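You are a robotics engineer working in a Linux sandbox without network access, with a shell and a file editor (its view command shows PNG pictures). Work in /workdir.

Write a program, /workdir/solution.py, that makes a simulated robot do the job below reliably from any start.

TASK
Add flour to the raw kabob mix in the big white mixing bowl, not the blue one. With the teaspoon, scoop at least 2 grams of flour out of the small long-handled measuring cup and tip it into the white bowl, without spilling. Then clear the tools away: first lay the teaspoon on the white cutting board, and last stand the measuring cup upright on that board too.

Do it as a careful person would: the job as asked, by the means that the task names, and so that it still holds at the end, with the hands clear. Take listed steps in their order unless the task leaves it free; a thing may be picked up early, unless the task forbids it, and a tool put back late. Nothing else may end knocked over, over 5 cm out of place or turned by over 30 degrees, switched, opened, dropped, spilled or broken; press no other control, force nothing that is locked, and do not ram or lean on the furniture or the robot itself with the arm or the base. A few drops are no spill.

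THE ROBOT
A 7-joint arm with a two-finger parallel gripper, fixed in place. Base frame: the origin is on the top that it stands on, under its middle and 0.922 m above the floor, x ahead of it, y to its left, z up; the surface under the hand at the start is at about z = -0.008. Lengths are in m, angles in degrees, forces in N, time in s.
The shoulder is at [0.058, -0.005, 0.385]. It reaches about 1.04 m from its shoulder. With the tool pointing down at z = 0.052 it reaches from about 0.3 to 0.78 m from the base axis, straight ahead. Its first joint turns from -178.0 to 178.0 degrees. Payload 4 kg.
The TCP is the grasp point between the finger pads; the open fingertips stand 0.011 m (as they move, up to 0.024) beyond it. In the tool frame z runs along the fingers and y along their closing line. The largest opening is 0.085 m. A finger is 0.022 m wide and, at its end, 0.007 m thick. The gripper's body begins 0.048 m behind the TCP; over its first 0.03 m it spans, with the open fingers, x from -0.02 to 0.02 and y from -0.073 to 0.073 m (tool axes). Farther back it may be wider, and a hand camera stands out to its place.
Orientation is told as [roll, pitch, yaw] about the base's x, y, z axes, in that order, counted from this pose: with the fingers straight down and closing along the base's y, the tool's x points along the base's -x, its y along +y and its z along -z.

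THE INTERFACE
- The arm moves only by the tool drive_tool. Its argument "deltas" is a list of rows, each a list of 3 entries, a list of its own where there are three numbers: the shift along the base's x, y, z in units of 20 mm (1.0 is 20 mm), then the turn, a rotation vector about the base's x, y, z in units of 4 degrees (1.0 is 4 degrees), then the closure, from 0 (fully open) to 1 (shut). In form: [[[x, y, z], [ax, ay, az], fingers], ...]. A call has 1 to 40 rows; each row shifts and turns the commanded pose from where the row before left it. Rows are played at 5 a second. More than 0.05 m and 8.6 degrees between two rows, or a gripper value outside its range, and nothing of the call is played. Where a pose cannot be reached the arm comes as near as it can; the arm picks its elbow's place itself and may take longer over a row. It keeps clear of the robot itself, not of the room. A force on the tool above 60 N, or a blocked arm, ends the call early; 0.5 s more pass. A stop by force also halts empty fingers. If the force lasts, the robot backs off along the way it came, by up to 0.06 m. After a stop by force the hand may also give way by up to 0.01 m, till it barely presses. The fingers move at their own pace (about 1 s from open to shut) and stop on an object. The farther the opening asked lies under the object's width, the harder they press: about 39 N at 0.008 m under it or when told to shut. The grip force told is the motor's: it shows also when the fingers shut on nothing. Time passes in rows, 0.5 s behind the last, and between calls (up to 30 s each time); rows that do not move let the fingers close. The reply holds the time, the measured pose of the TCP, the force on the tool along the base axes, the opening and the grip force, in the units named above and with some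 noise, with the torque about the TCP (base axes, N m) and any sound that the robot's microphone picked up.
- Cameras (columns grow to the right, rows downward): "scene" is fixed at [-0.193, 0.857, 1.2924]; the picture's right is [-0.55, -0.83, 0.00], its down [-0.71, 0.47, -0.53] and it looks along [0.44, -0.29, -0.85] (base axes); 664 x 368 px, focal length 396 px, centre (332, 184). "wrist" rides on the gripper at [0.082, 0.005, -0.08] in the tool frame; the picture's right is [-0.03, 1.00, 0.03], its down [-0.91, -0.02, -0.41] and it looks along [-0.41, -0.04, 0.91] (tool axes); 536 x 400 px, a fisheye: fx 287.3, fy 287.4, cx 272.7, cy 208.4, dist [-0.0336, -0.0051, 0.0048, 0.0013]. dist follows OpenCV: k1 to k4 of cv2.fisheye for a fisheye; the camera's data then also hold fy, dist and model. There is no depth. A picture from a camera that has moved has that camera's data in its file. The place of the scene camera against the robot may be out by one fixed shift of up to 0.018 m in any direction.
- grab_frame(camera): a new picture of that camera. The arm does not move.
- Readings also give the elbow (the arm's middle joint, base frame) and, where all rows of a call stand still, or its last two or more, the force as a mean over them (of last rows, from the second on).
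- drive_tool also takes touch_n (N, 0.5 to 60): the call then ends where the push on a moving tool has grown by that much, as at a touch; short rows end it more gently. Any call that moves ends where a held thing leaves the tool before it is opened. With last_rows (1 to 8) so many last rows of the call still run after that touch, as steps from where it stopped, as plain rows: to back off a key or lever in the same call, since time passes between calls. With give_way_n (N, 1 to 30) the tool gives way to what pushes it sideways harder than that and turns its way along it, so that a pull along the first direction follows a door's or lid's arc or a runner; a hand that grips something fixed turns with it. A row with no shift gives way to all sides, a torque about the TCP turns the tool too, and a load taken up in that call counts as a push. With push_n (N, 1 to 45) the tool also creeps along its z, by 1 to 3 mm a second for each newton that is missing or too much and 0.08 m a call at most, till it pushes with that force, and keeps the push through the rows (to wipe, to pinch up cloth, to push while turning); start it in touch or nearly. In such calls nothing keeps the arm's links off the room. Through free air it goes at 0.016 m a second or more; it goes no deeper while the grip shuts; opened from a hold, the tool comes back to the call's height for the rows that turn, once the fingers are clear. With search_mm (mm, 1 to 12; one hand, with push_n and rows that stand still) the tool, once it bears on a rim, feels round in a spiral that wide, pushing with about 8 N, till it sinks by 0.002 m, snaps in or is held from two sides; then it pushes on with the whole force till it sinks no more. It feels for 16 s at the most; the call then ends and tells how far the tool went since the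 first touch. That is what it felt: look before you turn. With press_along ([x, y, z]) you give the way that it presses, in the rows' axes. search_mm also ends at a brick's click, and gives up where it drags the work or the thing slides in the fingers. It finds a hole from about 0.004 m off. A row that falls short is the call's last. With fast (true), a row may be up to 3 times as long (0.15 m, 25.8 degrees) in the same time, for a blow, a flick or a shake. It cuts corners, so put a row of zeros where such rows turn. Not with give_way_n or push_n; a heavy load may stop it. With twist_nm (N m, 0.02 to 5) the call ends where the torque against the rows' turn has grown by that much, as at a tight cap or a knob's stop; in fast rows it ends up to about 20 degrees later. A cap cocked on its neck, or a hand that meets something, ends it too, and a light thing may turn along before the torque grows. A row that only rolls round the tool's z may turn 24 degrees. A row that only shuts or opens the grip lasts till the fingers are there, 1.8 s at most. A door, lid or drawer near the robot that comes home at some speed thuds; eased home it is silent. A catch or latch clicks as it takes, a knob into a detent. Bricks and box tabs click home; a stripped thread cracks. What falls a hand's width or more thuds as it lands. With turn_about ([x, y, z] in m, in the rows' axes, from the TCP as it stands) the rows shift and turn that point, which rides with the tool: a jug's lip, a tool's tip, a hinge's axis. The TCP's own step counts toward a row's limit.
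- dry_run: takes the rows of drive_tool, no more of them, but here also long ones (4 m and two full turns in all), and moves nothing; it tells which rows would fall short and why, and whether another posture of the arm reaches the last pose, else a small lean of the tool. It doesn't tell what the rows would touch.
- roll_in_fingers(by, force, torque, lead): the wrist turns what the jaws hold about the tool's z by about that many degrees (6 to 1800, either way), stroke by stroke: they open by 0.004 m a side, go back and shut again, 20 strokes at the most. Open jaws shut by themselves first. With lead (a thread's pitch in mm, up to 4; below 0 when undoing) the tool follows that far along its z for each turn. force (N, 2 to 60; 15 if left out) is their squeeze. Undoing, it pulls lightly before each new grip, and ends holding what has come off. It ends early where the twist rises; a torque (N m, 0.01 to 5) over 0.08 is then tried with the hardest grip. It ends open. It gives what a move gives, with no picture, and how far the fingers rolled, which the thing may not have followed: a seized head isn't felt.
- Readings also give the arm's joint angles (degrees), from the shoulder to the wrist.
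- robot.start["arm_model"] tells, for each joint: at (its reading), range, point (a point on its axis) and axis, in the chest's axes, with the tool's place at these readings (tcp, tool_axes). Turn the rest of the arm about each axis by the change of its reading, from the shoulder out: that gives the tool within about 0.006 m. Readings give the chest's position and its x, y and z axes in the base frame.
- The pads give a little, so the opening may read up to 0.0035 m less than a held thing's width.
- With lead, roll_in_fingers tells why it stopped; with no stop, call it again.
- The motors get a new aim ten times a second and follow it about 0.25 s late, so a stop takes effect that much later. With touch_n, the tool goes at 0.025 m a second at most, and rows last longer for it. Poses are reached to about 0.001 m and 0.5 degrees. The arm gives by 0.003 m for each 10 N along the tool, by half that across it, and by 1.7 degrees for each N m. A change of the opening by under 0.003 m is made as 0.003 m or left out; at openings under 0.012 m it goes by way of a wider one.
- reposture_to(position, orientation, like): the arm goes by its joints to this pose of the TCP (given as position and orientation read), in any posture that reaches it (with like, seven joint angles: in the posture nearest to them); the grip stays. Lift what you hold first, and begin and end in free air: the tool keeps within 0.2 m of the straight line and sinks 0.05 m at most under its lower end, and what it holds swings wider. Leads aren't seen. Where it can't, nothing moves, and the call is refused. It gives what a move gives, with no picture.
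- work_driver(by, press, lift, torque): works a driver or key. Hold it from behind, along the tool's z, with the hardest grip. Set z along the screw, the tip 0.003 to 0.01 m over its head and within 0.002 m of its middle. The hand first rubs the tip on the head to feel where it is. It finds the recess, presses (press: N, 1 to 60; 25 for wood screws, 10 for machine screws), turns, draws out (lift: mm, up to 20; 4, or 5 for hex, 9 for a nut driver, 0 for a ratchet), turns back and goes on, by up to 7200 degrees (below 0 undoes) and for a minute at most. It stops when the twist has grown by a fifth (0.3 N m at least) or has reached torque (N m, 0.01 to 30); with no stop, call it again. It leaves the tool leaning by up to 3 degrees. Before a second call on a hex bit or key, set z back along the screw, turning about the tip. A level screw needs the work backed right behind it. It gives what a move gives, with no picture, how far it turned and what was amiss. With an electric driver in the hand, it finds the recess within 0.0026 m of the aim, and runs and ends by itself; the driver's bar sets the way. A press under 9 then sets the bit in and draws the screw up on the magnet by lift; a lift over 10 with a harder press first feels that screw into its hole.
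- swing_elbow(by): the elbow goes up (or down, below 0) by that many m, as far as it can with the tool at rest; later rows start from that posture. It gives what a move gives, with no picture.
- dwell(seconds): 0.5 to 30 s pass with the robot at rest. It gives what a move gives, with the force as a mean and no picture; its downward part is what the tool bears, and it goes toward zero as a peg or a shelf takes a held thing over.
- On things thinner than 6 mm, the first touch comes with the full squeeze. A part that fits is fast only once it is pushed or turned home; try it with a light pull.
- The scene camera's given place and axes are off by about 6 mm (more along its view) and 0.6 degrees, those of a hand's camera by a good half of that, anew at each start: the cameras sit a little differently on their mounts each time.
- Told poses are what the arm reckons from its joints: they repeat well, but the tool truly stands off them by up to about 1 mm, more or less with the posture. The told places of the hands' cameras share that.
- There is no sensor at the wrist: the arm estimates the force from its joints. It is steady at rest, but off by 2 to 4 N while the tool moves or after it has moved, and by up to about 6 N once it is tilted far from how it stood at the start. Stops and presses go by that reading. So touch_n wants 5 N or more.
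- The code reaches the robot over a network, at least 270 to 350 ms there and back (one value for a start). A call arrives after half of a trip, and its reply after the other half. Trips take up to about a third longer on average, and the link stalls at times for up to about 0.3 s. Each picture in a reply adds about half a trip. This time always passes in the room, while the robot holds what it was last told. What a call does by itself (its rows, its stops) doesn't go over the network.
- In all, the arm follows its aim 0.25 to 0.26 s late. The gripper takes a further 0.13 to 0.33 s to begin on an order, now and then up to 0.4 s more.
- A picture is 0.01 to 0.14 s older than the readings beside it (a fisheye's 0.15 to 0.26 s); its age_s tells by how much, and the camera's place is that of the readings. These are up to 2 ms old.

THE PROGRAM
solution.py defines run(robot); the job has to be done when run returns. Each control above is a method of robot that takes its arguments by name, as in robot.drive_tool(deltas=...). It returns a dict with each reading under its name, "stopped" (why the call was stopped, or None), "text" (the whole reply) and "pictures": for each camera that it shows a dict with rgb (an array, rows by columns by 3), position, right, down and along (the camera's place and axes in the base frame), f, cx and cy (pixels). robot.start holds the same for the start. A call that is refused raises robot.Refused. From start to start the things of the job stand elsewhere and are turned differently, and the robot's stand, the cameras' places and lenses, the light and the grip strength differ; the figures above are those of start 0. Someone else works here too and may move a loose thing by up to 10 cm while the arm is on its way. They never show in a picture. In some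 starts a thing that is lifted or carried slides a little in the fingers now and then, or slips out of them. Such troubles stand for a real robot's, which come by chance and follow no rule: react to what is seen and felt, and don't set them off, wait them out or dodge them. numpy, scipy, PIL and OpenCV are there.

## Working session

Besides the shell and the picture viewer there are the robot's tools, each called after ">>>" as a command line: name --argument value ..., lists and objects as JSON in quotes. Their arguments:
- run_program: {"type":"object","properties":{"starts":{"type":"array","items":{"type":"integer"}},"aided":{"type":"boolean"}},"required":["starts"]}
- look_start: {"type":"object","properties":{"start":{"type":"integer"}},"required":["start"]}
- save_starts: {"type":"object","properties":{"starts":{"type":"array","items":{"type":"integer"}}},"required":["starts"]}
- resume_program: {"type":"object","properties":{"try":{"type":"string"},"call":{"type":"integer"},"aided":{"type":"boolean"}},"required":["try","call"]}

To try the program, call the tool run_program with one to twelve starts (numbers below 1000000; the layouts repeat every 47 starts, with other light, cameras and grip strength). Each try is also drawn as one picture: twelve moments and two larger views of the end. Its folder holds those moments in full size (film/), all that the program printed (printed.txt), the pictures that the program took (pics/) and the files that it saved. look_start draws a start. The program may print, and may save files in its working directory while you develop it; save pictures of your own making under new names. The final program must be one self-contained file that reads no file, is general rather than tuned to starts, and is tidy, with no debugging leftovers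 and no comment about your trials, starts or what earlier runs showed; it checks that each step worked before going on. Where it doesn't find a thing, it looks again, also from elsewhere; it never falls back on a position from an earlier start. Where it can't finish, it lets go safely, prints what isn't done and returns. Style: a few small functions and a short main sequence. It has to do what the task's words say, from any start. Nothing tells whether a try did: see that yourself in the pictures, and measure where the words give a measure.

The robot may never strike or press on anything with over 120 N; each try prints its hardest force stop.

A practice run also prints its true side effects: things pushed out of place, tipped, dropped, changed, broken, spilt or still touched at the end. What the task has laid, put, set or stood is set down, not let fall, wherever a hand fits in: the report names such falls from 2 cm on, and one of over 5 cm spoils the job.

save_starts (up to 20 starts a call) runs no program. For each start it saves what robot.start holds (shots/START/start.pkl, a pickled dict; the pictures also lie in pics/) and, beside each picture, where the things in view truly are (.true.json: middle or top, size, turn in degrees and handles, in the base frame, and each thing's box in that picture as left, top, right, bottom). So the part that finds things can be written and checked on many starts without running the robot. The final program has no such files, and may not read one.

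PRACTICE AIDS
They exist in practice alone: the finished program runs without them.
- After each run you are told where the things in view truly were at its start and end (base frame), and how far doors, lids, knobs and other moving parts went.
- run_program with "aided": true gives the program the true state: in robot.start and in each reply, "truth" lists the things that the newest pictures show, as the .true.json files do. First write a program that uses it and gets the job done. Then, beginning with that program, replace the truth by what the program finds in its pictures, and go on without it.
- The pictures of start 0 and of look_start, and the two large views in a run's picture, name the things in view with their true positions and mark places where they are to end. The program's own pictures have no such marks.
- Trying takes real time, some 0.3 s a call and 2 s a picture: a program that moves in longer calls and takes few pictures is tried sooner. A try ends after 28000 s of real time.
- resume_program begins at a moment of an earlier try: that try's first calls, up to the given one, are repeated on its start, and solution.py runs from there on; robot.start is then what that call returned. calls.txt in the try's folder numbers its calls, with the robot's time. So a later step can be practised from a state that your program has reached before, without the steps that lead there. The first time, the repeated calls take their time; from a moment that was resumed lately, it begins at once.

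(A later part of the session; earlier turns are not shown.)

>>> run_program --starts '[305,306,307,308,309,310,311,312,313,314,315,316]'

```text
start 305: the program ran to its end; ended at 258 s after 93 calls; force stops 0; side effects: none; picture: runs/062_start305/film.png
truly, at the start (base frame, m): teaspoon middle [0.489, 0.511, 0.002], turned 36.0 degrees; measuring cup of flour middle [0.501, 0.369, 0.017], turned -120.0 degrees; mixing bowl middle [0.664, 0.228, 0.052], turned 148.0 degrees; cutting board middle [0.262, 0.793, 0.0], turned -42.0 degrees; raw kabob mix middle [0.665, 0.228, 0.02]; bamboo skewer middle [0.366, 0.619, 0.007], turned 46.0 degrees
truly, at the end (base frame, m): teaspoon middle [0.108, 0.781, 0.013], turned 136.0 degrees; measuring cup of flour middle [0.248, 0.648, 0.028], turned -58.0 degrees; mixing bowl middle [0.664, 0.228, 0.052], turned 148.0 degrees; cutting board middle [0.262, 0.793, 0.0], turned -42.0 degrees; piece of green pepper middle [0.267, 0.74, 0.014], turned -44.0 degrees; piece of green pepper middle [0.308, 0.706, 0.016], turned -103.0 degrees; short zucchini piece middle [0.225, 0.783, 0.019], turned -169.0 degrees; piece of green pepper middle [0.274, 0.778, 0.02], turned -74.0 degrees; piece of green pepper middle [0.342, 0.726, 0.017], turned -106.0 degrees; piece of green pepper middle [0.315, 0.761, 0.014], turned -68.0 degrees; piece of green pepper middle [0.264, 0.814, 0.027], turned -89.0 degrees; piece of green pepper middle [0.291, 0.787, 0.014], turned -17.0 degrees; bamboo skewer middle [0.348, 0.639, 0.007], turned 50.0 degrees; bamboo skewer middle [0.351, 0.633, 0.007], turned 49.0 degrees; tomato wedge middle [0.362, 0.713, 0.019], turned 118.0 degrees; bamboo skewer middle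 [0.354, 0.626, 0.007], turned 48.0 degrees

start 306: the program ran to its end; ended at 553 s after 206 calls; force stops 0; side effects: none; picture: runs/062_start306/film.png
truly, at the start (base frame, m): teaspoon middle [0.5, 0.524, 0.0], turned 180.0 degrees; measuring cup of flour middle [0.651, 0.397, 0.014], turned 60.0 degrees; mixing bowl middle [0.576, 0.095, 0.049], turned 69.0 degrees; cutting board middle [0.3, 0.783, -0.002], turned -44.0 degrees; raw kabob mix middle [0.576, 0.095, 0.018]; pillar candle middle [0.709, -0.107, 0.354], turned -30.0 degrees; pastry brush middle [0.403, -0.017, -0.002], turned 125.0 degrees
truly, at the end (base frame, m): teaspoon middle [0.167, 0.763, 0.011], turned 125.0 degrees; measuring cup of flour middle [0.285, 0.66, 0.025], turned 115.0 degrees; mixing bowl middle [0.576, 0.095, 0.049], turned 69.0 degrees; cutting board middle [0.3, 0.783, -0.002], turned -44.0 degrees; piece of green pepper middle [0.339, 0.697, 0.014], turned -106.0 degrees; bamboo skewer middle [0.374, 0.631, 0.006], turned 48.0 degrees; bamboo skewer middle [0.376, 0.625, 0.006], turned 47.0 degrees; bamboo skewer middle [0.379, 0.618, 0.006], turned 46.0 degrees; piece of green pepper middle [0.301, 0.731, 0.012], turned -46.0 degrees; bamboo skewer middle [0.388, 0.618, 0.006], turned 45.0 degrees; bamboo skewer middle [0.39, 0.611, 0.006], turned 44.0 degrees; piece of green pepper middle [0.373, 0.716, 0.015], turned -109.0 degrees; tomato wedge middle [0.392, 0.703, 0.017], turned 116.0 degrees; piece of green pepper middle [0.309, 0.767, 0.017], turned -77.0 degrees; piece of green pepper middle [0.351, 0.751, 0.012], turned -70.0 degrees; short zucchini piece middle [0.263, 0.774, 0.016], turned -172.0 degrees
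Trouble: stopped in row 8: the held thing left the tool; the commanded pose is now the measured one
Trouble: the teaspoon is not where it was
Trouble: stopped in row 5: the held thing left the tool; the commanded pose is now the measured one

start 307: the program ran to its end; ended at 446 s after 169 calls; force stops 0; side effects: none; picture: runs/062_start307/film.png
truly, at the start (base frame, m): teaspoon middle [0.466, 0.367, -0.003], turned 149.0 degrees; measuring cup of flour middle [0.666, 0.41, 0.012], turned 149.0 degrees; mixing bowl middle [0.824, 0.201, 0.046], turned -142.0 degrees; cutting board middle [0.304, 0.755, -0.004], turned -44.0 degrees; bamboo skewer middle [0.401, 0.575, 0.003], turned 44.0 degrees; bamboo skewer middle [0.389, 0.582, 0.003], turned 46.0 degrees; bamboo skewer middle [0.398, 0.582, 0.003], turned 45.0 degrees; bamboo skewer middle [0.386, 0.589, 0.003], turned 47.0 degrees; pastry brush middle [0.434, -0.054, -0.004], turned 117.0 degrees; bamboo skewer middle [0.383, 0.596, 0.003], turned 48.0 degrees
truly, at the end (base frame, m): teaspoon middle [0.155, 0.736, 0.008], turned 126.0 degrees; measuring cup of flour middle [0.301, 0.627, 0.023], turned 110.0 degrees; mixing bowl middle [0.824, 0.201, 0.046], turned -142.0 degrees; cutting board middle [0.304, 0.755, -0.004], turned -44.0 degrees; piece of green pepper middle [0.346, 0.664, 0.011], turned -105.0 degrees; bamboo skewer middle [0.383, 0.596, 0.003], turned 48.0 degrees; bamboo skewer middle [0.386, 0.589, 0.003], turned 47.0 degrees; bamboo skewer middle [0.389, 0.582, 0.003], turned 46.0 degrees; bamboo skewer middle [0.398, 0.582, 0.003], turned 45.0 degrees; bamboo skewer middle [0.401, 0.575, 0.003], turned 44.0 degrees; piece of green pepper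 middle [0.306, 0.701, 0.009], turned -46.0 degrees; piece of green pepper middle [0.382, 0.684, 0.012], turned -107.0 degrees; tomato wedge middle [0.402, 0.671, 0.015], turned 116.0 degrees; piece of green pepper middle [0.358, 0.721, 0.01], turned -69.0 degrees; piece of green pepper middle [0.312, 0.739, 0.014], turned -79.0 degrees; short zucchini piece middle [0.265, 0.745, 0.013], turned -171.0 degrees
truly, parts that move: counter light switch turns from -25 (shut) to 25 (open) degrees: -25 at the start, -25 to -25 on the way, -25 at the end

start 308: the program ran to its end; ended at 569 s after 212 calls; force stops 0; side effects: none; picture: runs/062_start308/film.png
truly, at the start (base frame, m): teaspoon middle [0.53, 0.548, 0.006], turned 111.0 degrees; measuring cup of flour middle [0.472, 0.363, 0.021], turned -160.0 degrees; mixing bowl middle [0.706, 0.273, 0.056], turned 67.0 degrees; cutting board middle [0.221, 0.77, 0.005], turned -39.0 degrees; raw kabob mix middle [0.706, 0.273, 0.025]; pastry brush middle [0.425, -0.012, 0.005], turned 145.0 degrees; bamboo skewer middle [0.334, 0.598, 0.012], turned 49.0 degrees; potted orchid middle [0.812, 0.026, 0.496], turned -24.0 degrees; bamboo skewer middle [0.33, 0.604, 0.012], turned 50.0 degrees; bamboo skewer middle [0.321, 0.604, 0.012], turned 51.0 degrees; bamboo skewer middle [0.318, 0.611, 0.012], turned 51.0 degrees; bamboo skewer middle [0.314, 0.617, 0.012], turned 52.0 degrees
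truly, at the end (base frame, m): teaspoon middle [0.072, 0.743, 0.017], turned 130.0 degrees; measuring cup of flour middle [0.207, 0.645, 0.032], turned -40.0 degrees; mixing bowl middle [0.707, 0.271, 0.056], turned 68.0 degrees; cutting board middle [0.221, 0.77, 0.005], turned -39.0 degrees; piece of green pepper middle [0.228, 0.716, 0.019], turned -42.0 degrees; piece of green pepper middle [0.272, 0.683, 0.021], turned -101.0 degrees; short zucchini piece middle [0.184, 0.758, 0.023], turned -167.0 degrees; piece of green pepper middle [0.231, 0.755, 0.023], turned -75.0 degrees; piece of green pepper middle [0.222, 0.789, 0.029], turned -87.0 degrees; piece of green pepper middle [0.252, 0.763, 0.019], turned -15.0 degrees; piece of green pepper middle [0.277, 0.74, 0.019], turned -64.0 degrees; piece of green pepper middle [0.305, 0.704, 0.022], turned -104.0 degrees; piece of green pepper middle [0.236, 0.799, 0.024], turned -124.0 degrees; piece of green pepper middle [0.17, 0.8, 0.018], turned -46.0 degrees; bamboo skewer middle [0.314, 0.617, 0.012], turned 52.0 degrees; tomato wedge middle [0.327, 0.692, 0.023], turned 121.0 degrees
Trouble: the teaspoon is not where it was

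start 309: the program ran to its end; ended at 569 s after 290 calls; force stops 0; side effects: none; picture: runs/062_start309/film.png
truly, at the start (base frame, m): teaspoon middle [0.294, 0.398, 0.002], turned 147.0 degrees; measuring cup of flour middle [0.13, 0.268, 0.017], turned 157.0 degrees; mixing bowl middle [0.357, 0.028, 0.051], turned 12.0 degrees; cutting board middle [0.252, 0.727, 0.001], turned -84.0 degrees; bamboo skewer middle [0.213, 0.525, 0.009], turned 4.0 degrees; piece of red onion middle [0.34, 0.545, 0.014], turned 16.0 degrees; bamboo skewer middle [0.215, 0.532, 0.009], turned 5.0 degrees; bamboo skewer middle [0.209, 0.538, 0.009], turned 6.0 degrees; bamboo skewer middle [0.211, 0.546, 0.009], turned 7.0 degrees; bamboo skewer middle [0.213, 0.553, 0.009], turned 8.0 degrees; piece of red onion middle [0.4, 0.554, 0.014], turned -4.0 degrees; tomato wedge middle [0.273, 0.598, 0.02], turned 76.0 degrees; tomato wedge middle [0.328, 0.597, 0.02], turned -116.0 degrees; tomato wedge middle [0.366, 0.597, 0.02], turned -109.0 degrees; piece of green pepper middle [0.266, 0.621, 0.019], turned -148.0 degrees; piece of green pepper middle [0.228, 0.629, 0.018], turned -145.0 degrees
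truly, at the end (base frame, m): teaspoon middle [0.129, 0.808, 0.014], turned 94.0 degrees; measuring cup of flour middle [0.151, 0.662, 0.028], turned -81.0 degrees; mixing bowl middle [0.357, 0.028, 0.051], turned 12.0 degrees; cutting board middle [0.252, 0.727, 0.001], turned -84.0 degrees; piece of green pepper middle [0.219, 0.683, 0.015], turned -84.0 degrees; short zucchini piece middle [0.217, 0.744, 0.019], turned 149.0 degrees; piece of green pepper middle [0.248, 0.709, 0.019], turned -118.0 degrees; piece of green pepper middle [0.228, 0.629, 0.018], turned -145.0 degrees; piece of green pepper middle [0.264, 0.739, 0.027], turned -131.0 degrees; piece of green pepper middle [0.269, 0.7, 0.015], turned -59.0 degrees; piece of green pepper middle [0.271, 0.666, 0.015], turned -109.0 degrees; piece of green pepper middle [0.235, 0.784, 0.015], turned -92.0 degrees; piece of green pepper middle [0.281, 0.738, 0.021], turned -170.0 degrees; piece of green pepper middle [0.266, 0.621, 0.019], turned -148.0 degrees; piece of green pepper middle [0.28, 0.765, 0.018], turned -156.0 degrees; tomato wedge middle [0.273, 0.598, 0.02], turned 76.0 degrees

start 310: the program ran to its end; ended at 224 s after 79 calls; force stops 0; side effects: none; picture: runs/062_start310/film.png
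truly, at the start (base frame, m): teaspoon middle [0.425, 0.265, 0.003], turned 152.0 degrees; measuring cup of flour middle [0.661, 0.372, 0.019], turned -4.0 degrees; mixing bowl middle [0.792, 0.12, 0.054], turned -145.0 degrees; cutting board middle [0.349, 0.72, 0.002], turned -47.0 degrees; pillar candle middle [0.775, -0.243, 0.375], turned -73.0 degrees; pastry brush middle [0.444, -0.133, 0.002], turned 115.0 degrees; raw kabob mix middle [0.793, 0.12, 0.022]; potted orchid middle [0.874, -0.1, 0.514], turned -33.0 degrees; bowl of cilantro chutney middle [0.459, -0.315, 0.026], turned -47.0 degrees
truly, at the end (base frame, m): teaspoon middle [0.192, 0.714, 0.015], turned 135.0 degrees; measuring cup of flour middle [0.303, 0.604, 0.03], turned -45.0 degrees; mixing bowl middle [0.792, 0.12, 0.054], turned -145.0 degrees; cutting board middle [0.349, 0.72, 0.002], turned -47.0 degrees; piece of green pepper middle [0.348, 0.664, 0.016], turned -49.0 degrees; short zucchini piece middle [0.309, 0.712, 0.02], turned -175.0 degrees; piece of green pepper middle [0.356, 0.702, 0.021], turned -82.0 degrees; piece of green pepper middle [0.386, 0.625, 0.018], turned -109.0 degrees; piece of green pepper middle [0.349, 0.738, 0.029], turned -93.0 degrees; piece of green pepper middle [0.379, 0.709, 0.016], turned -23.0 degrees; piece of green pepper middle [0.3, 0.755, 0.016], turned -56.0 degrees; piece of green pepper middle [0.401, 0.682, 0.016], turned -72.0 degrees; piece of green pepper middle [0.368, 0.747, 0.024], turned -131.0 degrees; piece of green pepper middle [0.424, 0.642, 0.019], turned -112.0 degrees; piece of green pepper middle [0.349, 0.767, 0.019], turned -120.0 degrees; tomato wedge middle [0.444, 0.628, 0.021], turned 113.0 degrees

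start 311: the program ran to its end; ended at 269 s after 94 calls; force stops 0; side effects: none; picture: runs/062_start311/film.png
truly, at the start (base frame, m): teaspoon middle [0.49, 0.394, 0.006], turned 26.0 degrees; measuring cup of flour middle [0.52, 0.31, 0.021], turned -105.0 degrees; mixing bowl middle [0.693, 0.079, 0.055], turned 27.0 degrees; cutting board middle [0.305, 0.702, 0.005], turned -45.0 degrees; bamboo skewer middle [0.396, 0.526, 0.012], turned 43.0 degrees; bamboo skewer middle [0.393, 0.533, 0.012], turned 44.0 degrees; bamboo skewer middle [0.384, 0.534, 0.012], turned 45.0 degrees; bamboo skewer middle [0.381, 0.54, 0.012], turned 46.0 degrees; bamboo skewer middle [0.379, 0.547, 0.012], turned 47.0 degrees; tomato wedge middle [0.398, 0.619, 0.023], turned 115.0 degrees; piece of green pepper middle [0.344, 0.614, 0.02], turned -106.0 degrees; piece of red onion middle [0.482, 0.622, 0.017], turned 55.0 degrees; piece of green pepper middle [0.379, 0.632, 0.021], turned -109.0 degrees; tomato wedge middle [0.442, 0.653, 0.023], turned -78.0 degrees; piece of green pepper middle [0.306, 0.649, 0.019], turned -47.0 degrees; piece of green pepper middle [0.356, 0.668, 0.019], turned -72.0 degrees
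truly, at the end (base frame, m): teaspoon middle [0.156, 0.692, 0.017], turned 135.0 degrees; measuring cup of flour middle [0.271, 0.578, 0.032], turned -61.0 degrees; mixing bowl middle [0.693, 0.079, 0.055], turned 27.0 degrees; cutting board middle [0.305, 0.702, 0.005], turned -45.0 degrees; piece of green pepper middle [0.306, 0.649, 0.019], turned -47.0 degrees; short zucchini piece middle [0.267, 0.693, 0.023], turned -172.0 degrees; piece of green pepper middle [0.344, 0.614, 0.02], turned -106.0 degrees; piece of green pepper middle [0.316, 0.685, 0.024], turned -78.0 degrees; piece of green pepper middle [0.307, 0.719, 0.03], turned -93.0 degrees; piece of green pepper middle [0.334, 0.693, 0.018], turned -20.0 degrees; piece of green pepper middle [0.356, 0.668, 0.019], turned -72.0 degrees; piece of green pepper middle [0.379, 0.632, 0.021], turned -109.0 degrees; piece of green pepper middle [0.321, 0.728, 0.024], turned -128.0 degrees; piece of green pepper middle [0.254, 0.736, 0.018], turned -52.0 degrees; piece of green pepper middle [0.303, 0.747, 0.02], turned -117.0 degrees; tomato wedge middle [0.398, 0.619, 0.023], turned 115.0 degrees

start 312: the program ran to its end; ended at 415 s after 156 calls; force stops 0; side effects: none; picture: runs/062_start312/film.png
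truly, at the start (base frame, m): teaspoon middle [0.55, 0.58, 0.002], turned -126.0 degrees; measuring cup of flour middle [0.548, 0.435, 0.017], turned -137.0 degrees; mixing bowl middle [0.757, 0.246, 0.053], turned 169.0 degrees; cutting board middle [0.296, 0.849, 0.001], turned -39.0 degrees; pastry brush middle [0.521, 0.043, 0.0], turned 120.0 degrees; raw kabob mix middle [0.758, 0.246, 0.021]
truly, at the end (base frame, m): teaspoon middle [0.138, 0.823, 0.014], turned 120.0 degrees; measuring cup of flour middle [0.297, 0.721, 0.029], turned 126.0 degrees; mixing bowl middle [0.757, 0.246, 0.053], turned 169.0 degrees; cutting board middle [0.296, 0.849, 0.001], turned -39.0 degrees; piece of green pepper middle [0.348, 0.759, 0.018], turned -100.0 degrees; bamboo skewer middle [0.392, 0.691, 0.008], turned 53.0 degrees; bamboo skewer middle [0.395, 0.685, 0.008], turned 52.0 degrees; bamboo skewer middle [0.399, 0.678, 0.008], turned 51.0 degrees; bamboo skewer middle [0.408, 0.678, 0.008], turned 50.0 degrees; piece of green pepper middle [0.303, 0.793, 0.015], turned -41.0 degrees; bamboo skewer middle [0.412, 0.671, 0.008], turned 49.0 degrees; piece of green pepper middle [0.383, 0.783, 0.018], turned -103.0 degrees; tomato wedge middle [0.405, 0.771, 0.02], turned 121.0 degrees; piece of green pepper middle [0.354, 0.819, 0.015], turned -64.0 degrees; piece of green pepper middle [0.307, 0.834, 0.019], turned -74.0 degrees; short zucchini piece middle [0.257, 0.835, 0.019], turned -166.0 degrees
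Trouble: stopped in row 6: the held thing left the tool; the commanded pose is now the measured one

start 313: the program ran to its end; ended at 222 s after 79 calls; force stops 0; side effects: none; picture: runs/062_start313/film.png
truly, at the start (base frame, m): teaspoon middle [0.384, 0.314, 0.006], turned 123.0 degrees; measuring cup of flour middle [0.497, 0.402, 0.021], turned 58.0 degrees; mixing bowl middle [0.588, 0.156, 0.057], turned 158.0 degrees; cutting board middle [0.245, 0.78, 0.005], turned -40.0 degrees; bamboo skewer middle [0.36, 0.597, 0.013], turned 48.0 degrees; bamboo skewer middle [0.347, 0.604, 0.013], turned 50.0 degrees; bamboo skewer middle [0.356, 0.604, 0.013], turned 49.0 degrees; bamboo skewer middle [0.343, 0.611, 0.013], turned 51.0 degrees; bamboo skewer middle [0.34, 0.618, 0.013], turned 52.0 degrees; piece of green pepper middle [0.296, 0.688, 0.022], turned -102.0 degrees; tomato wedge middle [0.354, 0.698, 0.025], turned 120.0 degrees; piece of green pepper middle [0.332, 0.711, 0.023], turned -105.0 degrees; piece of green pepper middle [0.251, 0.723, 0.02], turned -42.0 degrees; piece of red onion middle [0.445, 0.708, 0.019], turned 60.0 degrees; piece of green pepper middle [0.303, 0.748, 0.019], turned -65.0 degrees; tomato wedge middle [0.398, 0.739, 0.025], turned -72.0 degrees
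truly, at the end (base frame, m): teaspoon middle [0.073, 0.765, 0.018], turned 130.0 degrees; measuring cup of flour middle [0.202, 0.658, 0.033], turned -40.0 degrees; mixing bowl middle [0.588, 0.156, 0.057], turned 158.0 degrees; cutting board middle [0.245, 0.78, 0.005], turned -40.0 degrees; short zucchini piece middle [0.205, 0.767, 0.023], turned -168.0 degrees; piece of green pepper middle [0.251, 0.723, 0.02], turned -42.0 degrees; piece of green pepper middle [0.255, 0.764, 0.024], turned -76.0 degrees; piece of green pepper middle [0.296, 0.688, 0.022], turned -102.0 degrees; piece of green pepper middle [0.244, 0.8, 0.03], turned -87.0 degrees; piece of green pepper middle [0.191, 0.813, 0.019], turned -47.0 degrees; piece of green pepper middle [0.277, 0.773, 0.02], turned -16.0 degrees; piece of green pepper middle [0.303, 0.748, 0.019], turned -65.0 degrees; piece of green pepper middle [0.261, 0.812, 0.025], turned -125.0 degrees; piece of green pepper middle [0.332, 0.711, 0.023], turned -105.0 degrees; piece of green pepper middle [0.239, 0.831, 0.022], turned -112.0 degrees; tomato wedge middle [0.354, 0.698, 0.025], turned 120.0 degrees

start 314: the program ran to its end; ended at 229 s after 81 calls; force stops 0; side effects: none; picture: runs/062_start314/film.png
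truly, at the start (base frame, m): teaspoon middle [0.463, 0.322, 0.005], turned 114.0 degrees; measuring cup of flour middle [0.593, 0.351, 0.02], turned 130.0 degrees; mixing bowl middle [0.639, 0.066, 0.055], turned 24.0 degrees; cutting board middle [0.375, 0.768, 0.003], turned -48.0 degrees; bamboo skewer middle [0.458, 0.577, 0.01], turned 40.0 degrees; bamboo skewer middle [0.456, 0.584, 0.01], turned 41.0 degrees; bamboo skewer middle [0.447, 0.585, 0.01], turned 42.0 degrees; bamboo skewer middle [0.444, 0.592, 0.01], turned 43.0 degrees; bamboo skewer middle [0.442, 0.6, 0.01], turned 44.0 degrees
truly, at the end (base frame, m): teaspoon middle [0.209, 0.769, 0.016], turned 118.0 degrees; measuring cup of flour middle [0.347, 0.633, 0.031], turned -36.0 degrees; mixing bowl middle [0.639, 0.066, 0.055], turned 24.0 degrees; cutting board middle [0.375, 0.768, 0.003], turned -48.0 degrees; piece of green pepper middle [0.372, 0.713, 0.017], turned -51.0 degrees; piece of green pepper middle [0.41, 0.673, 0.02], turned -110.0 degrees; short zucchini piece middle [0.334, 0.761, 0.021], turned -176.0 degrees; piece of green pepper middle [0.381, 0.752, 0.022], turned -84.0 degrees; piece of green pepper middle [0.448, 0.69, 0.02], turned -113.0 degrees; piece of green pepper middle [0.427, 0.73, 0.017], turned -73.0 degrees; bamboo skewer middle [0.442, 0.6, 0.01], turned 44.0 degrees; piece of green pepper middle [0.405, 0.757, 0.018], turned -24.0 degrees; piece of green pepper middle [0.378, 0.789, 0.027], turned -95.0 degrees; bamboo skewer middle [0.444, 0.592, 0.01], turned 43.0 degrees; bamboo skewer middle [0.447, 0.585, 0.01], turned 42.0 degrees; tomato wedge middle [0.468, 0.675, 0.023], turned 112.0 degrees

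start 315: the program ran to its end; ended at 434 s after 222 calls; force stops 0; side effects: none; picture: runs/062_start315/film.png
truly, at the start (base frame, m): teaspoon middle [0.467, 0.517, 0.003], turned 48.0 degrees; measuring cup of flour middle [0.615, 0.577, 0.018], turned 59.0 degrees; mixing bowl middle [0.761, 0.344, 0.053], turned -167.0 degrees; cutting board middle [0.244, 0.801, 0.001], turned -39.0 degrees; bamboo skewer middle [0.342, 0.636, 0.009], turned 51.0 degrees; bamboo skewer middle [0.338, 0.642, 0.009], turned 52.0 degrees; bamboo skewer middle [0.354, 0.629, 0.009], turned 50.0 degrees; bamboo skewer middle [0.351, 0.636, 0.009], turned 51.0 degrees; bamboo skewer middle [0.335, 0.649, 0.009], turned 53.0 degrees; piece of green pepper middle [0.293, 0.714, 0.018], turned -100.0 degrees; piece of green pepper middle [0.25, 0.746, 0.016], turned -41.0 degrees; piece of green pepper middle [0.328, 0.738, 0.019], turned -102.0 degrees; tomato wedge middle [0.349, 0.727, 0.02], turned 121.0 degrees
truly, at the end (base frame, m): teaspoon middle [0.611, 0.605, 0.003], turned 12.0 degrees; measuring cup of flour middle [0.157, 0.74, 0.029], turned 109.0 degrees; mixing bowl middle [0.761, 0.344, 0.053], turned -167.0 degrees; cutting board middle [0.244, 0.801, 0.001], turned -39.0 degrees; short zucchini piece middle [0.206, 0.786, 0.02], turned -166.0 degrees; piece of green pepper middle [0.25, 0.746, 0.016], turned -41.0 degrees; piece of green pepper middle [0.254, 0.786, 0.02], turned -74.0 degrees; piece of green pepper middle [0.293, 0.714, 0.018], turned -100.0 degrees; piece of green pepper middle [0.244, 0.821, 0.026], turned -85.0 degrees; piece of green pepper middle [0.193, 0.829, 0.015], turned -45.0 degrees; piece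 of green pepper middle [0.275, 0.796, 0.016], turned -14.0 degrees; piece of green pepper middle [0.26, 0.833, 0.021], turned -124.0 degrees; piece of green pepper middle [0.3, 0.773, 0.016], turned -63.0 degrees; piece of green pepper middle [0.239, 0.85, 0.018], turned -111.0 degrees; piece of green pepper middle [0.328, 0.738, 0.019], turned -102.0 degrees; tomato wedge middle [0.349, 0.727, 0.02], turned 121.0 degrees
Trouble: stopped in row 21: the held thing left the tool; the commanded pose is now the measured one
Trouble: the teaspoon is not where it was
Trouble: the hand has no room
Trouble: the hand has no room
Trouble: the hand has no room
Trouble: the hand has no room
Trouble: the hand has no room
Trouble: the hand has no room
Trouble: the hand has no room
Trouble: the hand has no room
Trouble: the hand has no room
Trouble: the hand has no room
Trouble: the hand has no room
Trouble: the hand has no room
Not done: adding the flour
Trouble: the hand has no room
Trouble: the hand has no room
Trouble: the hand has no room
Trouble: the hand has no room
Trouble: the hand has no room
Trouble: the hand has no room
Trouble: the hand has no room
Trouble: the hand has no room
Trouble: the hand has no room
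Trouble: the hand has no room
Trouble: the hand has no room
Trouble: the hand has no room
Trouble: the hand has no room
Trouble: the hand has no room
Not done: laying the teaspoon on the board
Trouble: stopped in row 8: the held thing left the tool; the commanded pose is now the measured one

start 316: the program ran to its end; ended at 419 s after 154 calls; force stops 0; side effects: none; picture: runs/062_start316/film.png
truly, at the start (base frame, m): teaspoon middle [0.46, 0.415, 0.004], turned -112.0 degrees; measuring cup of flour middle [0.54, 0.31, 0.019], turned 88.0 degrees; mixing bowl middle [0.751, 0.078, 0.053], turned 160.0 degrees; cutting board middle [0.326, 0.714, 0.003], turned -46.0 degrees; raw kabob mix middle [0.752, 0.077, 0.022]; pastry brush middle [0.435, -0.094, 0.002], turned 131.0 degrees; pillar candle middle [0.719, -0.229, 0.363], turned 11.0 degrees; potted orchid middle [0.85, -0.084, 0.497], turned -46.0 degrees
truly, at the end (base frame, m): teaspoon middle [0.181, 0.713, 0.015], turned 123.0 degrees; measuring cup of flour middle [0.288, 0.605, 0.03], turned -32.0 degrees; mixing bowl middle [0.751, 0.078, 0.053], turned 160.0 degrees; cutting board middle [0.326, 0.714, 0.003], turned -46.0 degrees; piece of green pepper middle [0.326, 0.661, 0.017], turned -49.0 degrees; short zucchini piece middle [0.288, 0.706, 0.021], turned -174.0 degrees; piece of green pepper middle [0.333, 0.698, 0.021], turned -81.0 degrees; piece of green pepper middle [0.364, 0.623, 0.02], turned -108.0 degrees; piece of green pepper middle [0.328, 0.733, 0.028], turned -94.0 degrees; piece of green pepper middle [0.356, 0.704, 0.017], turned -22.0 degrees; piece of green pepper middle [0.378, 0.679, 0.017], turned -72.0 degrees; piece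 of green pepper middle [0.281, 0.749, 0.016], turned -53.0 degrees; piece of green pepper middle [0.343, 0.742, 0.023], turned -133.0 degrees; piece of green pepper middle [0.4, 0.641, 0.02], turned -111.0 degrees; piece of green pepper middle [0.326, 0.762, 0.019], turned -119.0 degrees; tomato wedge middle [0.419, 0.627, 0.022], turned 114.0 degrees
Trouble: the teaspoon is not where it was
```

View /workdir/runs/062_start315/film.png

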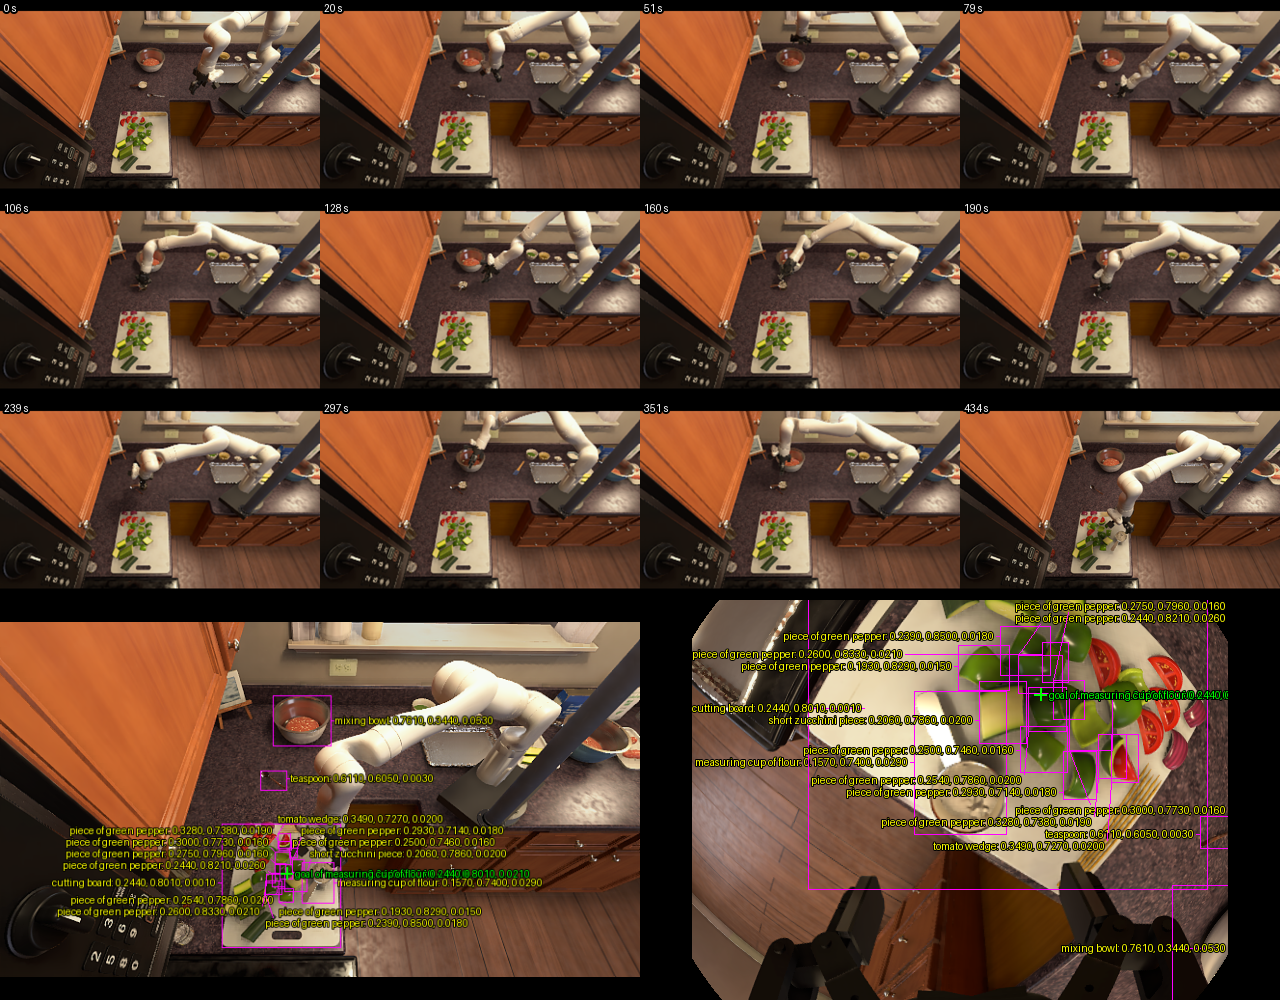

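```bash
cd /workdir; ls runs/062_start315/pics | grep png | tr '\n' ' '; echo; cut -c1-170 runs/062_start315/calls.txt | sed -n 18,110p; cat dev/mp.py
```

```text
000_scene.png 000_wrist.png 001_scene.png 004_wrist.png 008_wrist.png 011_wrist.png 015_wrist.png 017_wrist.png 020_wrist.png 027_wrist.png 029_wrist.png 037_wrist.png 043_wrist.png 051_wrist.png 052_wrist.png 065_wrist.png 069_wrist.png 072_wrist.png 077_wrist.png 083_wrist.png 103_wrist.png 108_wrist.png 114_wrist.png 121_wrist.png 125_wrist.png 128_wrist.png 132_wrist.png 136_wrist.png 225_wrist.png 227_wrist.png 237_wrist.png 240_wrist.png 243_wrist.png 247_wrist.png 249_wrist.png 253_wrist.png 259_wrist.png 
18 53.6 s drive_tool
19 59.1 s reposture_to
20 59.4 s grab_frame
21 61.9 s reposture_to
22 62.2 s grab_frame
23 63.6 s drive_tool
24 64.6 s drive_tool
25 65.8 s drive_tool
26 69.2 s reposture_to
27 71.0 s drive_tool
28 71.3 s grab_frame
29 73.8 s drive_tool
30 75.4 s drive_tool
31 78.8 s drive_tool
32 79.8 s drive_tool
33 80.1 s grab_frame
34 82.2 s drive_tool
35 84.6 s drive_tool
36 86.9 s drive_tool
37 94.6 s reposture_to
38 96.4 s drive_tool
39 96.7 s grab_frame
40 97.2 s grab_frame
41 100.0 s drive_tool
42 104.7 s drive_tool
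43 105.9 s drive_tool
44 107.7 s drive_tool
45 109.0 s drive_tool
46 111.2 s drive_tool
47 112.9 s drive_tool
48 121.0 s reposture_to
49 121.3 s grab_frame
50 126.6 s reposture_to
51 127.6 s drive_tool
52 127.9 s grab_frame
53 129.1 s drive_tool
54 134.1 s reposture_to
55 134.4 s grab_frame
56 143.2 s reposture_to
57 144.7 s drive_tool
58 145.0 s grab_frame
59 147.4 s drive_tool
60 149.0 s drive_tool
61 150.6 s drive_tool
62 151.6 s drive_tool
63 151.9 s grab_frame
64 153.9 s drive_tool
65 156.3 s drive_tool
66 159.8 s drive_tool
67 162.2 s drive_tool
68 164.6 s reposture_to
69 166.7 s reposture_to
70 168.5 s reposture_to
71 170.2 s reposture_to
72 172.5 s drive_tool
73 179.9 s drive_tool
74 181.7 s drive_tool
75 183.6 s drive_tool
76 185.1 s drive_tool
77 187.1 s drive_tool
78 189.3 s drive_tool
79 189.6 s grab_frame
80 191.7 s drive_tool
81 194.5 s reposture_to
82 196.3 s drive_tool
83 196.6 s grab_frame
84 199.1 s drive_tool
85 200.7 s drive_tool
86 204.2 s drive_tool
87 205.2 s drive_tool
88 205.6 s grab_frame
89 207.5 s drive_tool
90 209.5 s drive_tool
91 211.5 s drive_tool
92 213.3 s drive_tool
93 220.3 s reposture_to
94 220.6 s grab_frame
95 225.9 s reposture_to
96 226.9 s drive_tool
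97 227.1 s grab_frame
98 228.3 s drive_tool
99 233.1 s reposture_to
100 233.4 s grab_frame
101 239.5 s reposture_to
102 240.7 s drive_tool
103 241.0 s grab_frame
104 242.4 s drive_tool
105 247.3 s reposture_to
106 248.8 s drive_tool
107 249.1 s grab_frame
108 250.8 s drive_tool
109 251.8 s drive_tool
110 253.0 s drive_tool
import sys, glob, cv2, numpy as np, json
d=sys.argv[1]; fs=sorted(glob.glob(d+'/pics/*wrist.png')); fs=eval('fs'+sys.argv[2]); nc=int(sys.argv[3]) if len(sys.argv)>3 else 3
ims=[]
for f in fs:
    im=cv2.imread(f); j=json.load(open(f[:-4]+'.json'))
    cv2.putText(im,f.split('/')[-1][:3]+' '+str(j.get('time_s','')),(5,20),0,.7,(0,255,255),2); ims.append(im)
while len(ims)%nc: ims.append(0*ims[0])
cv2.imwrite('/workdir/dev/m.png',np.vstack([np.hstack(ims[i:i+nc]) for i in range(0,len(ims),nc)]))
```

```bash
cd /workdir && python3 dev/mp.py runs/062_start315 '[11:23]' 4
```

```text
(no output)
```

View /workdir/dev/m.png

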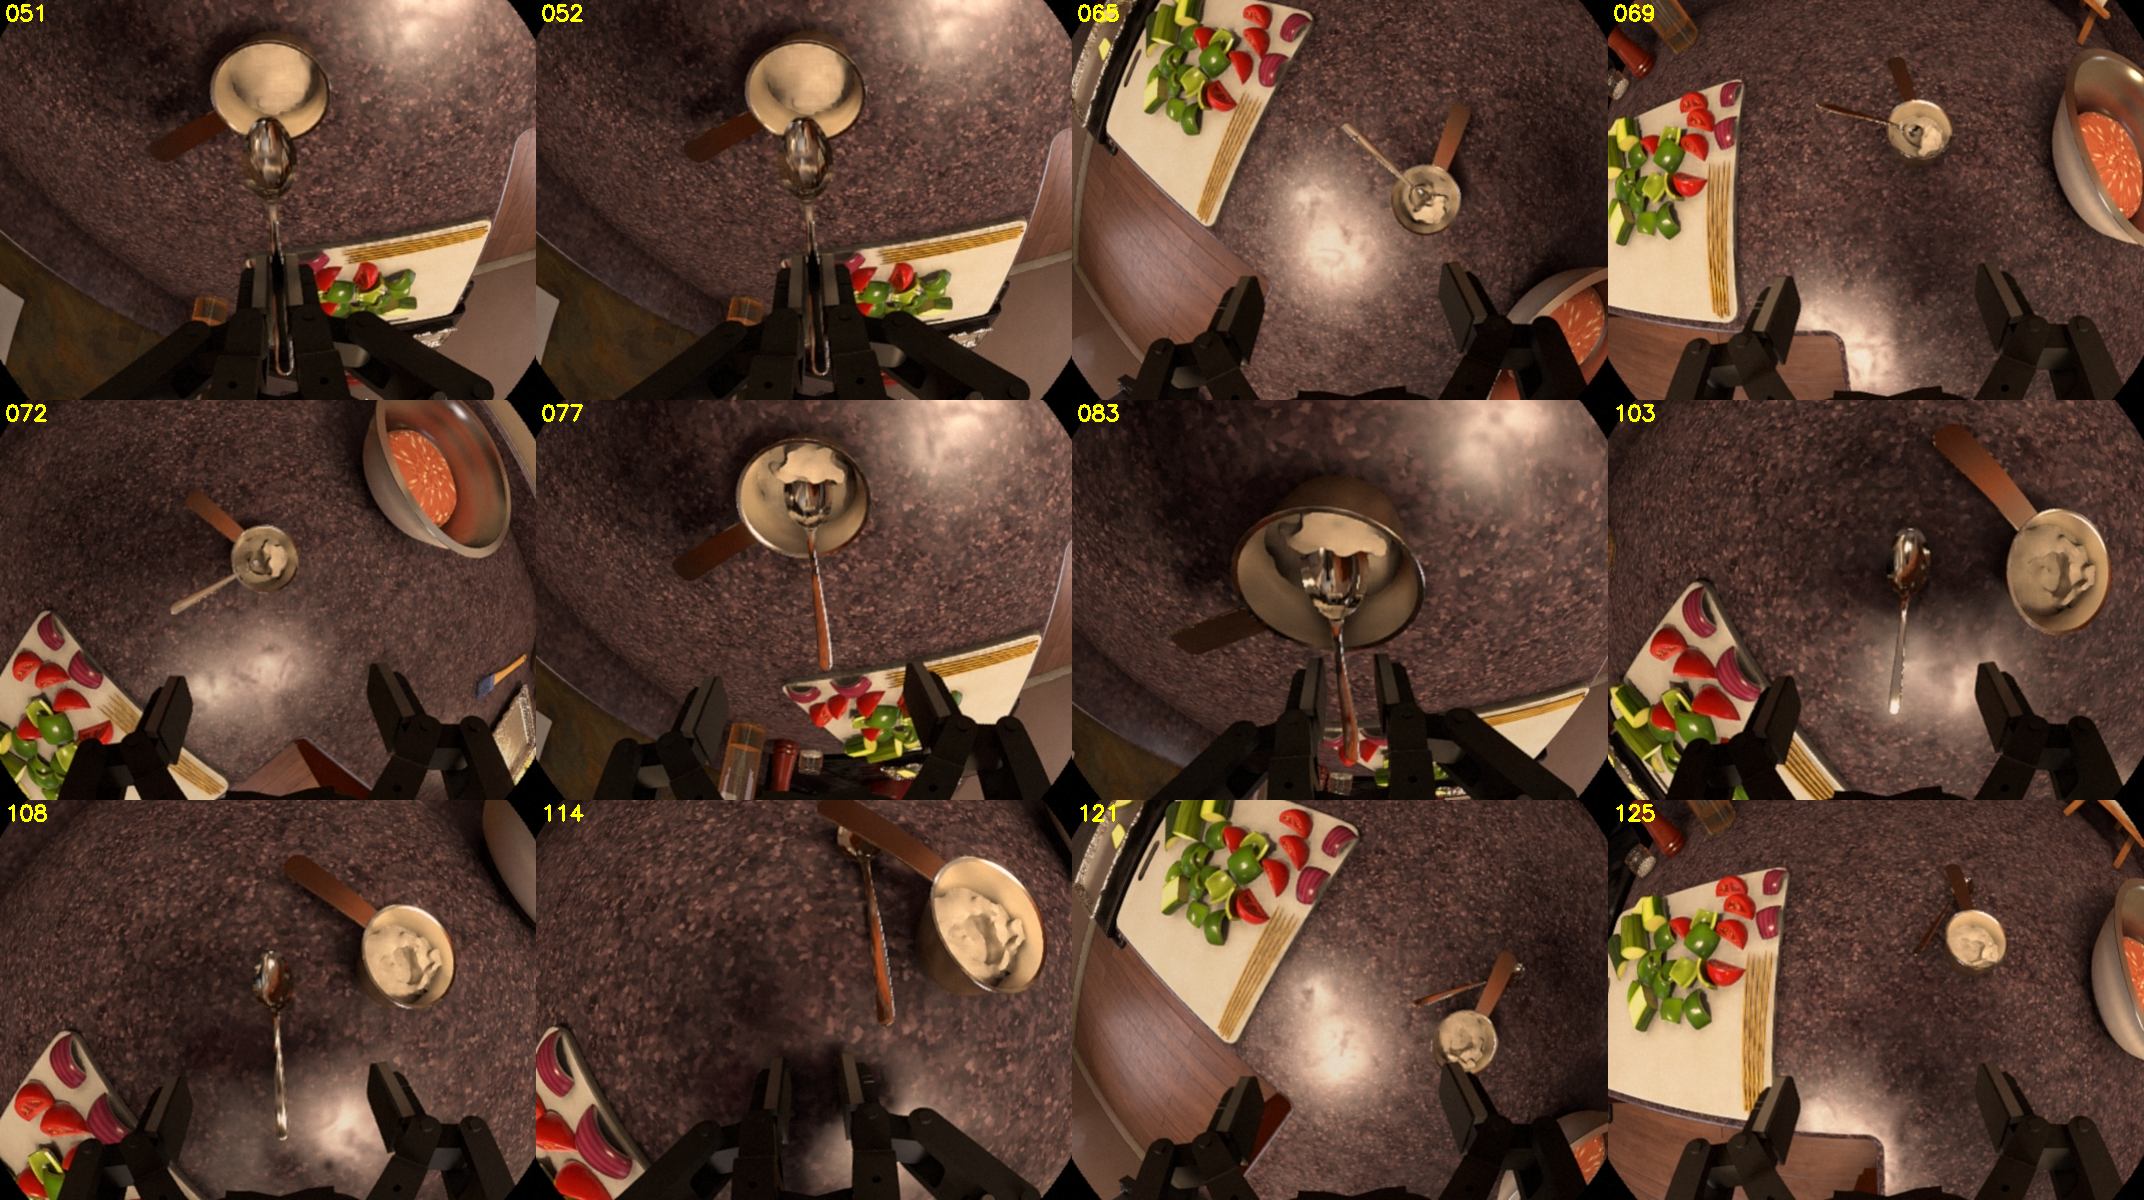

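```bash
cd /workdir && for k in teaspoon "measuring cup" "white bowl"; do echo "$k: $(grep -l "the $k is not where it was" runs/0{2[2-9],3,4,5,6}*/{printed,dbg}.txt 2>/dev/null | xargs -n1 dirname | sort -u | sed 's#runs/##' | tr '\n' ' ')"; done; ls -d runs/0{2[2-9],3,4,5,6}* | wc -l; python3 dev/mp.py runs/062_start309 '[8:56:2]' 6 && python3 -c "
import cv2;i=cv2.imread('/workdir/dev/m.png');cv2.imwrite('/workdir/dev/m.png',cv2.resize(i,None,fx=.6,fy=.6,interpolation=cv2.INTER_AREA))"; ls runs/062_start309/pics | grep -c wrist.png; grep -c swing runs/062_start309/calls.txt
```

```text
teaspoon: 022_start108 022_start96 023_start26 023_start27 023_start28 023_start31 023_start74 029_start151 029_start159 030_start168 030_start34 031_start192 031_start197 031_start210 032_start245 036_start253 036_start256 036_start257 036_start259 036_start260 037_start39 037_start46 047_start264 047_start267 048_start270 048_start274 048_start276 059_start282 059_start283 059_start288 059_start290 060_start296 060_start299 062_start306 062_start308 062_start315 062_start316 
measuring cup: 032_start192 
white bowl: 
160
37
52dirname: missing operand
Try 'dirname --help' for more information.
```

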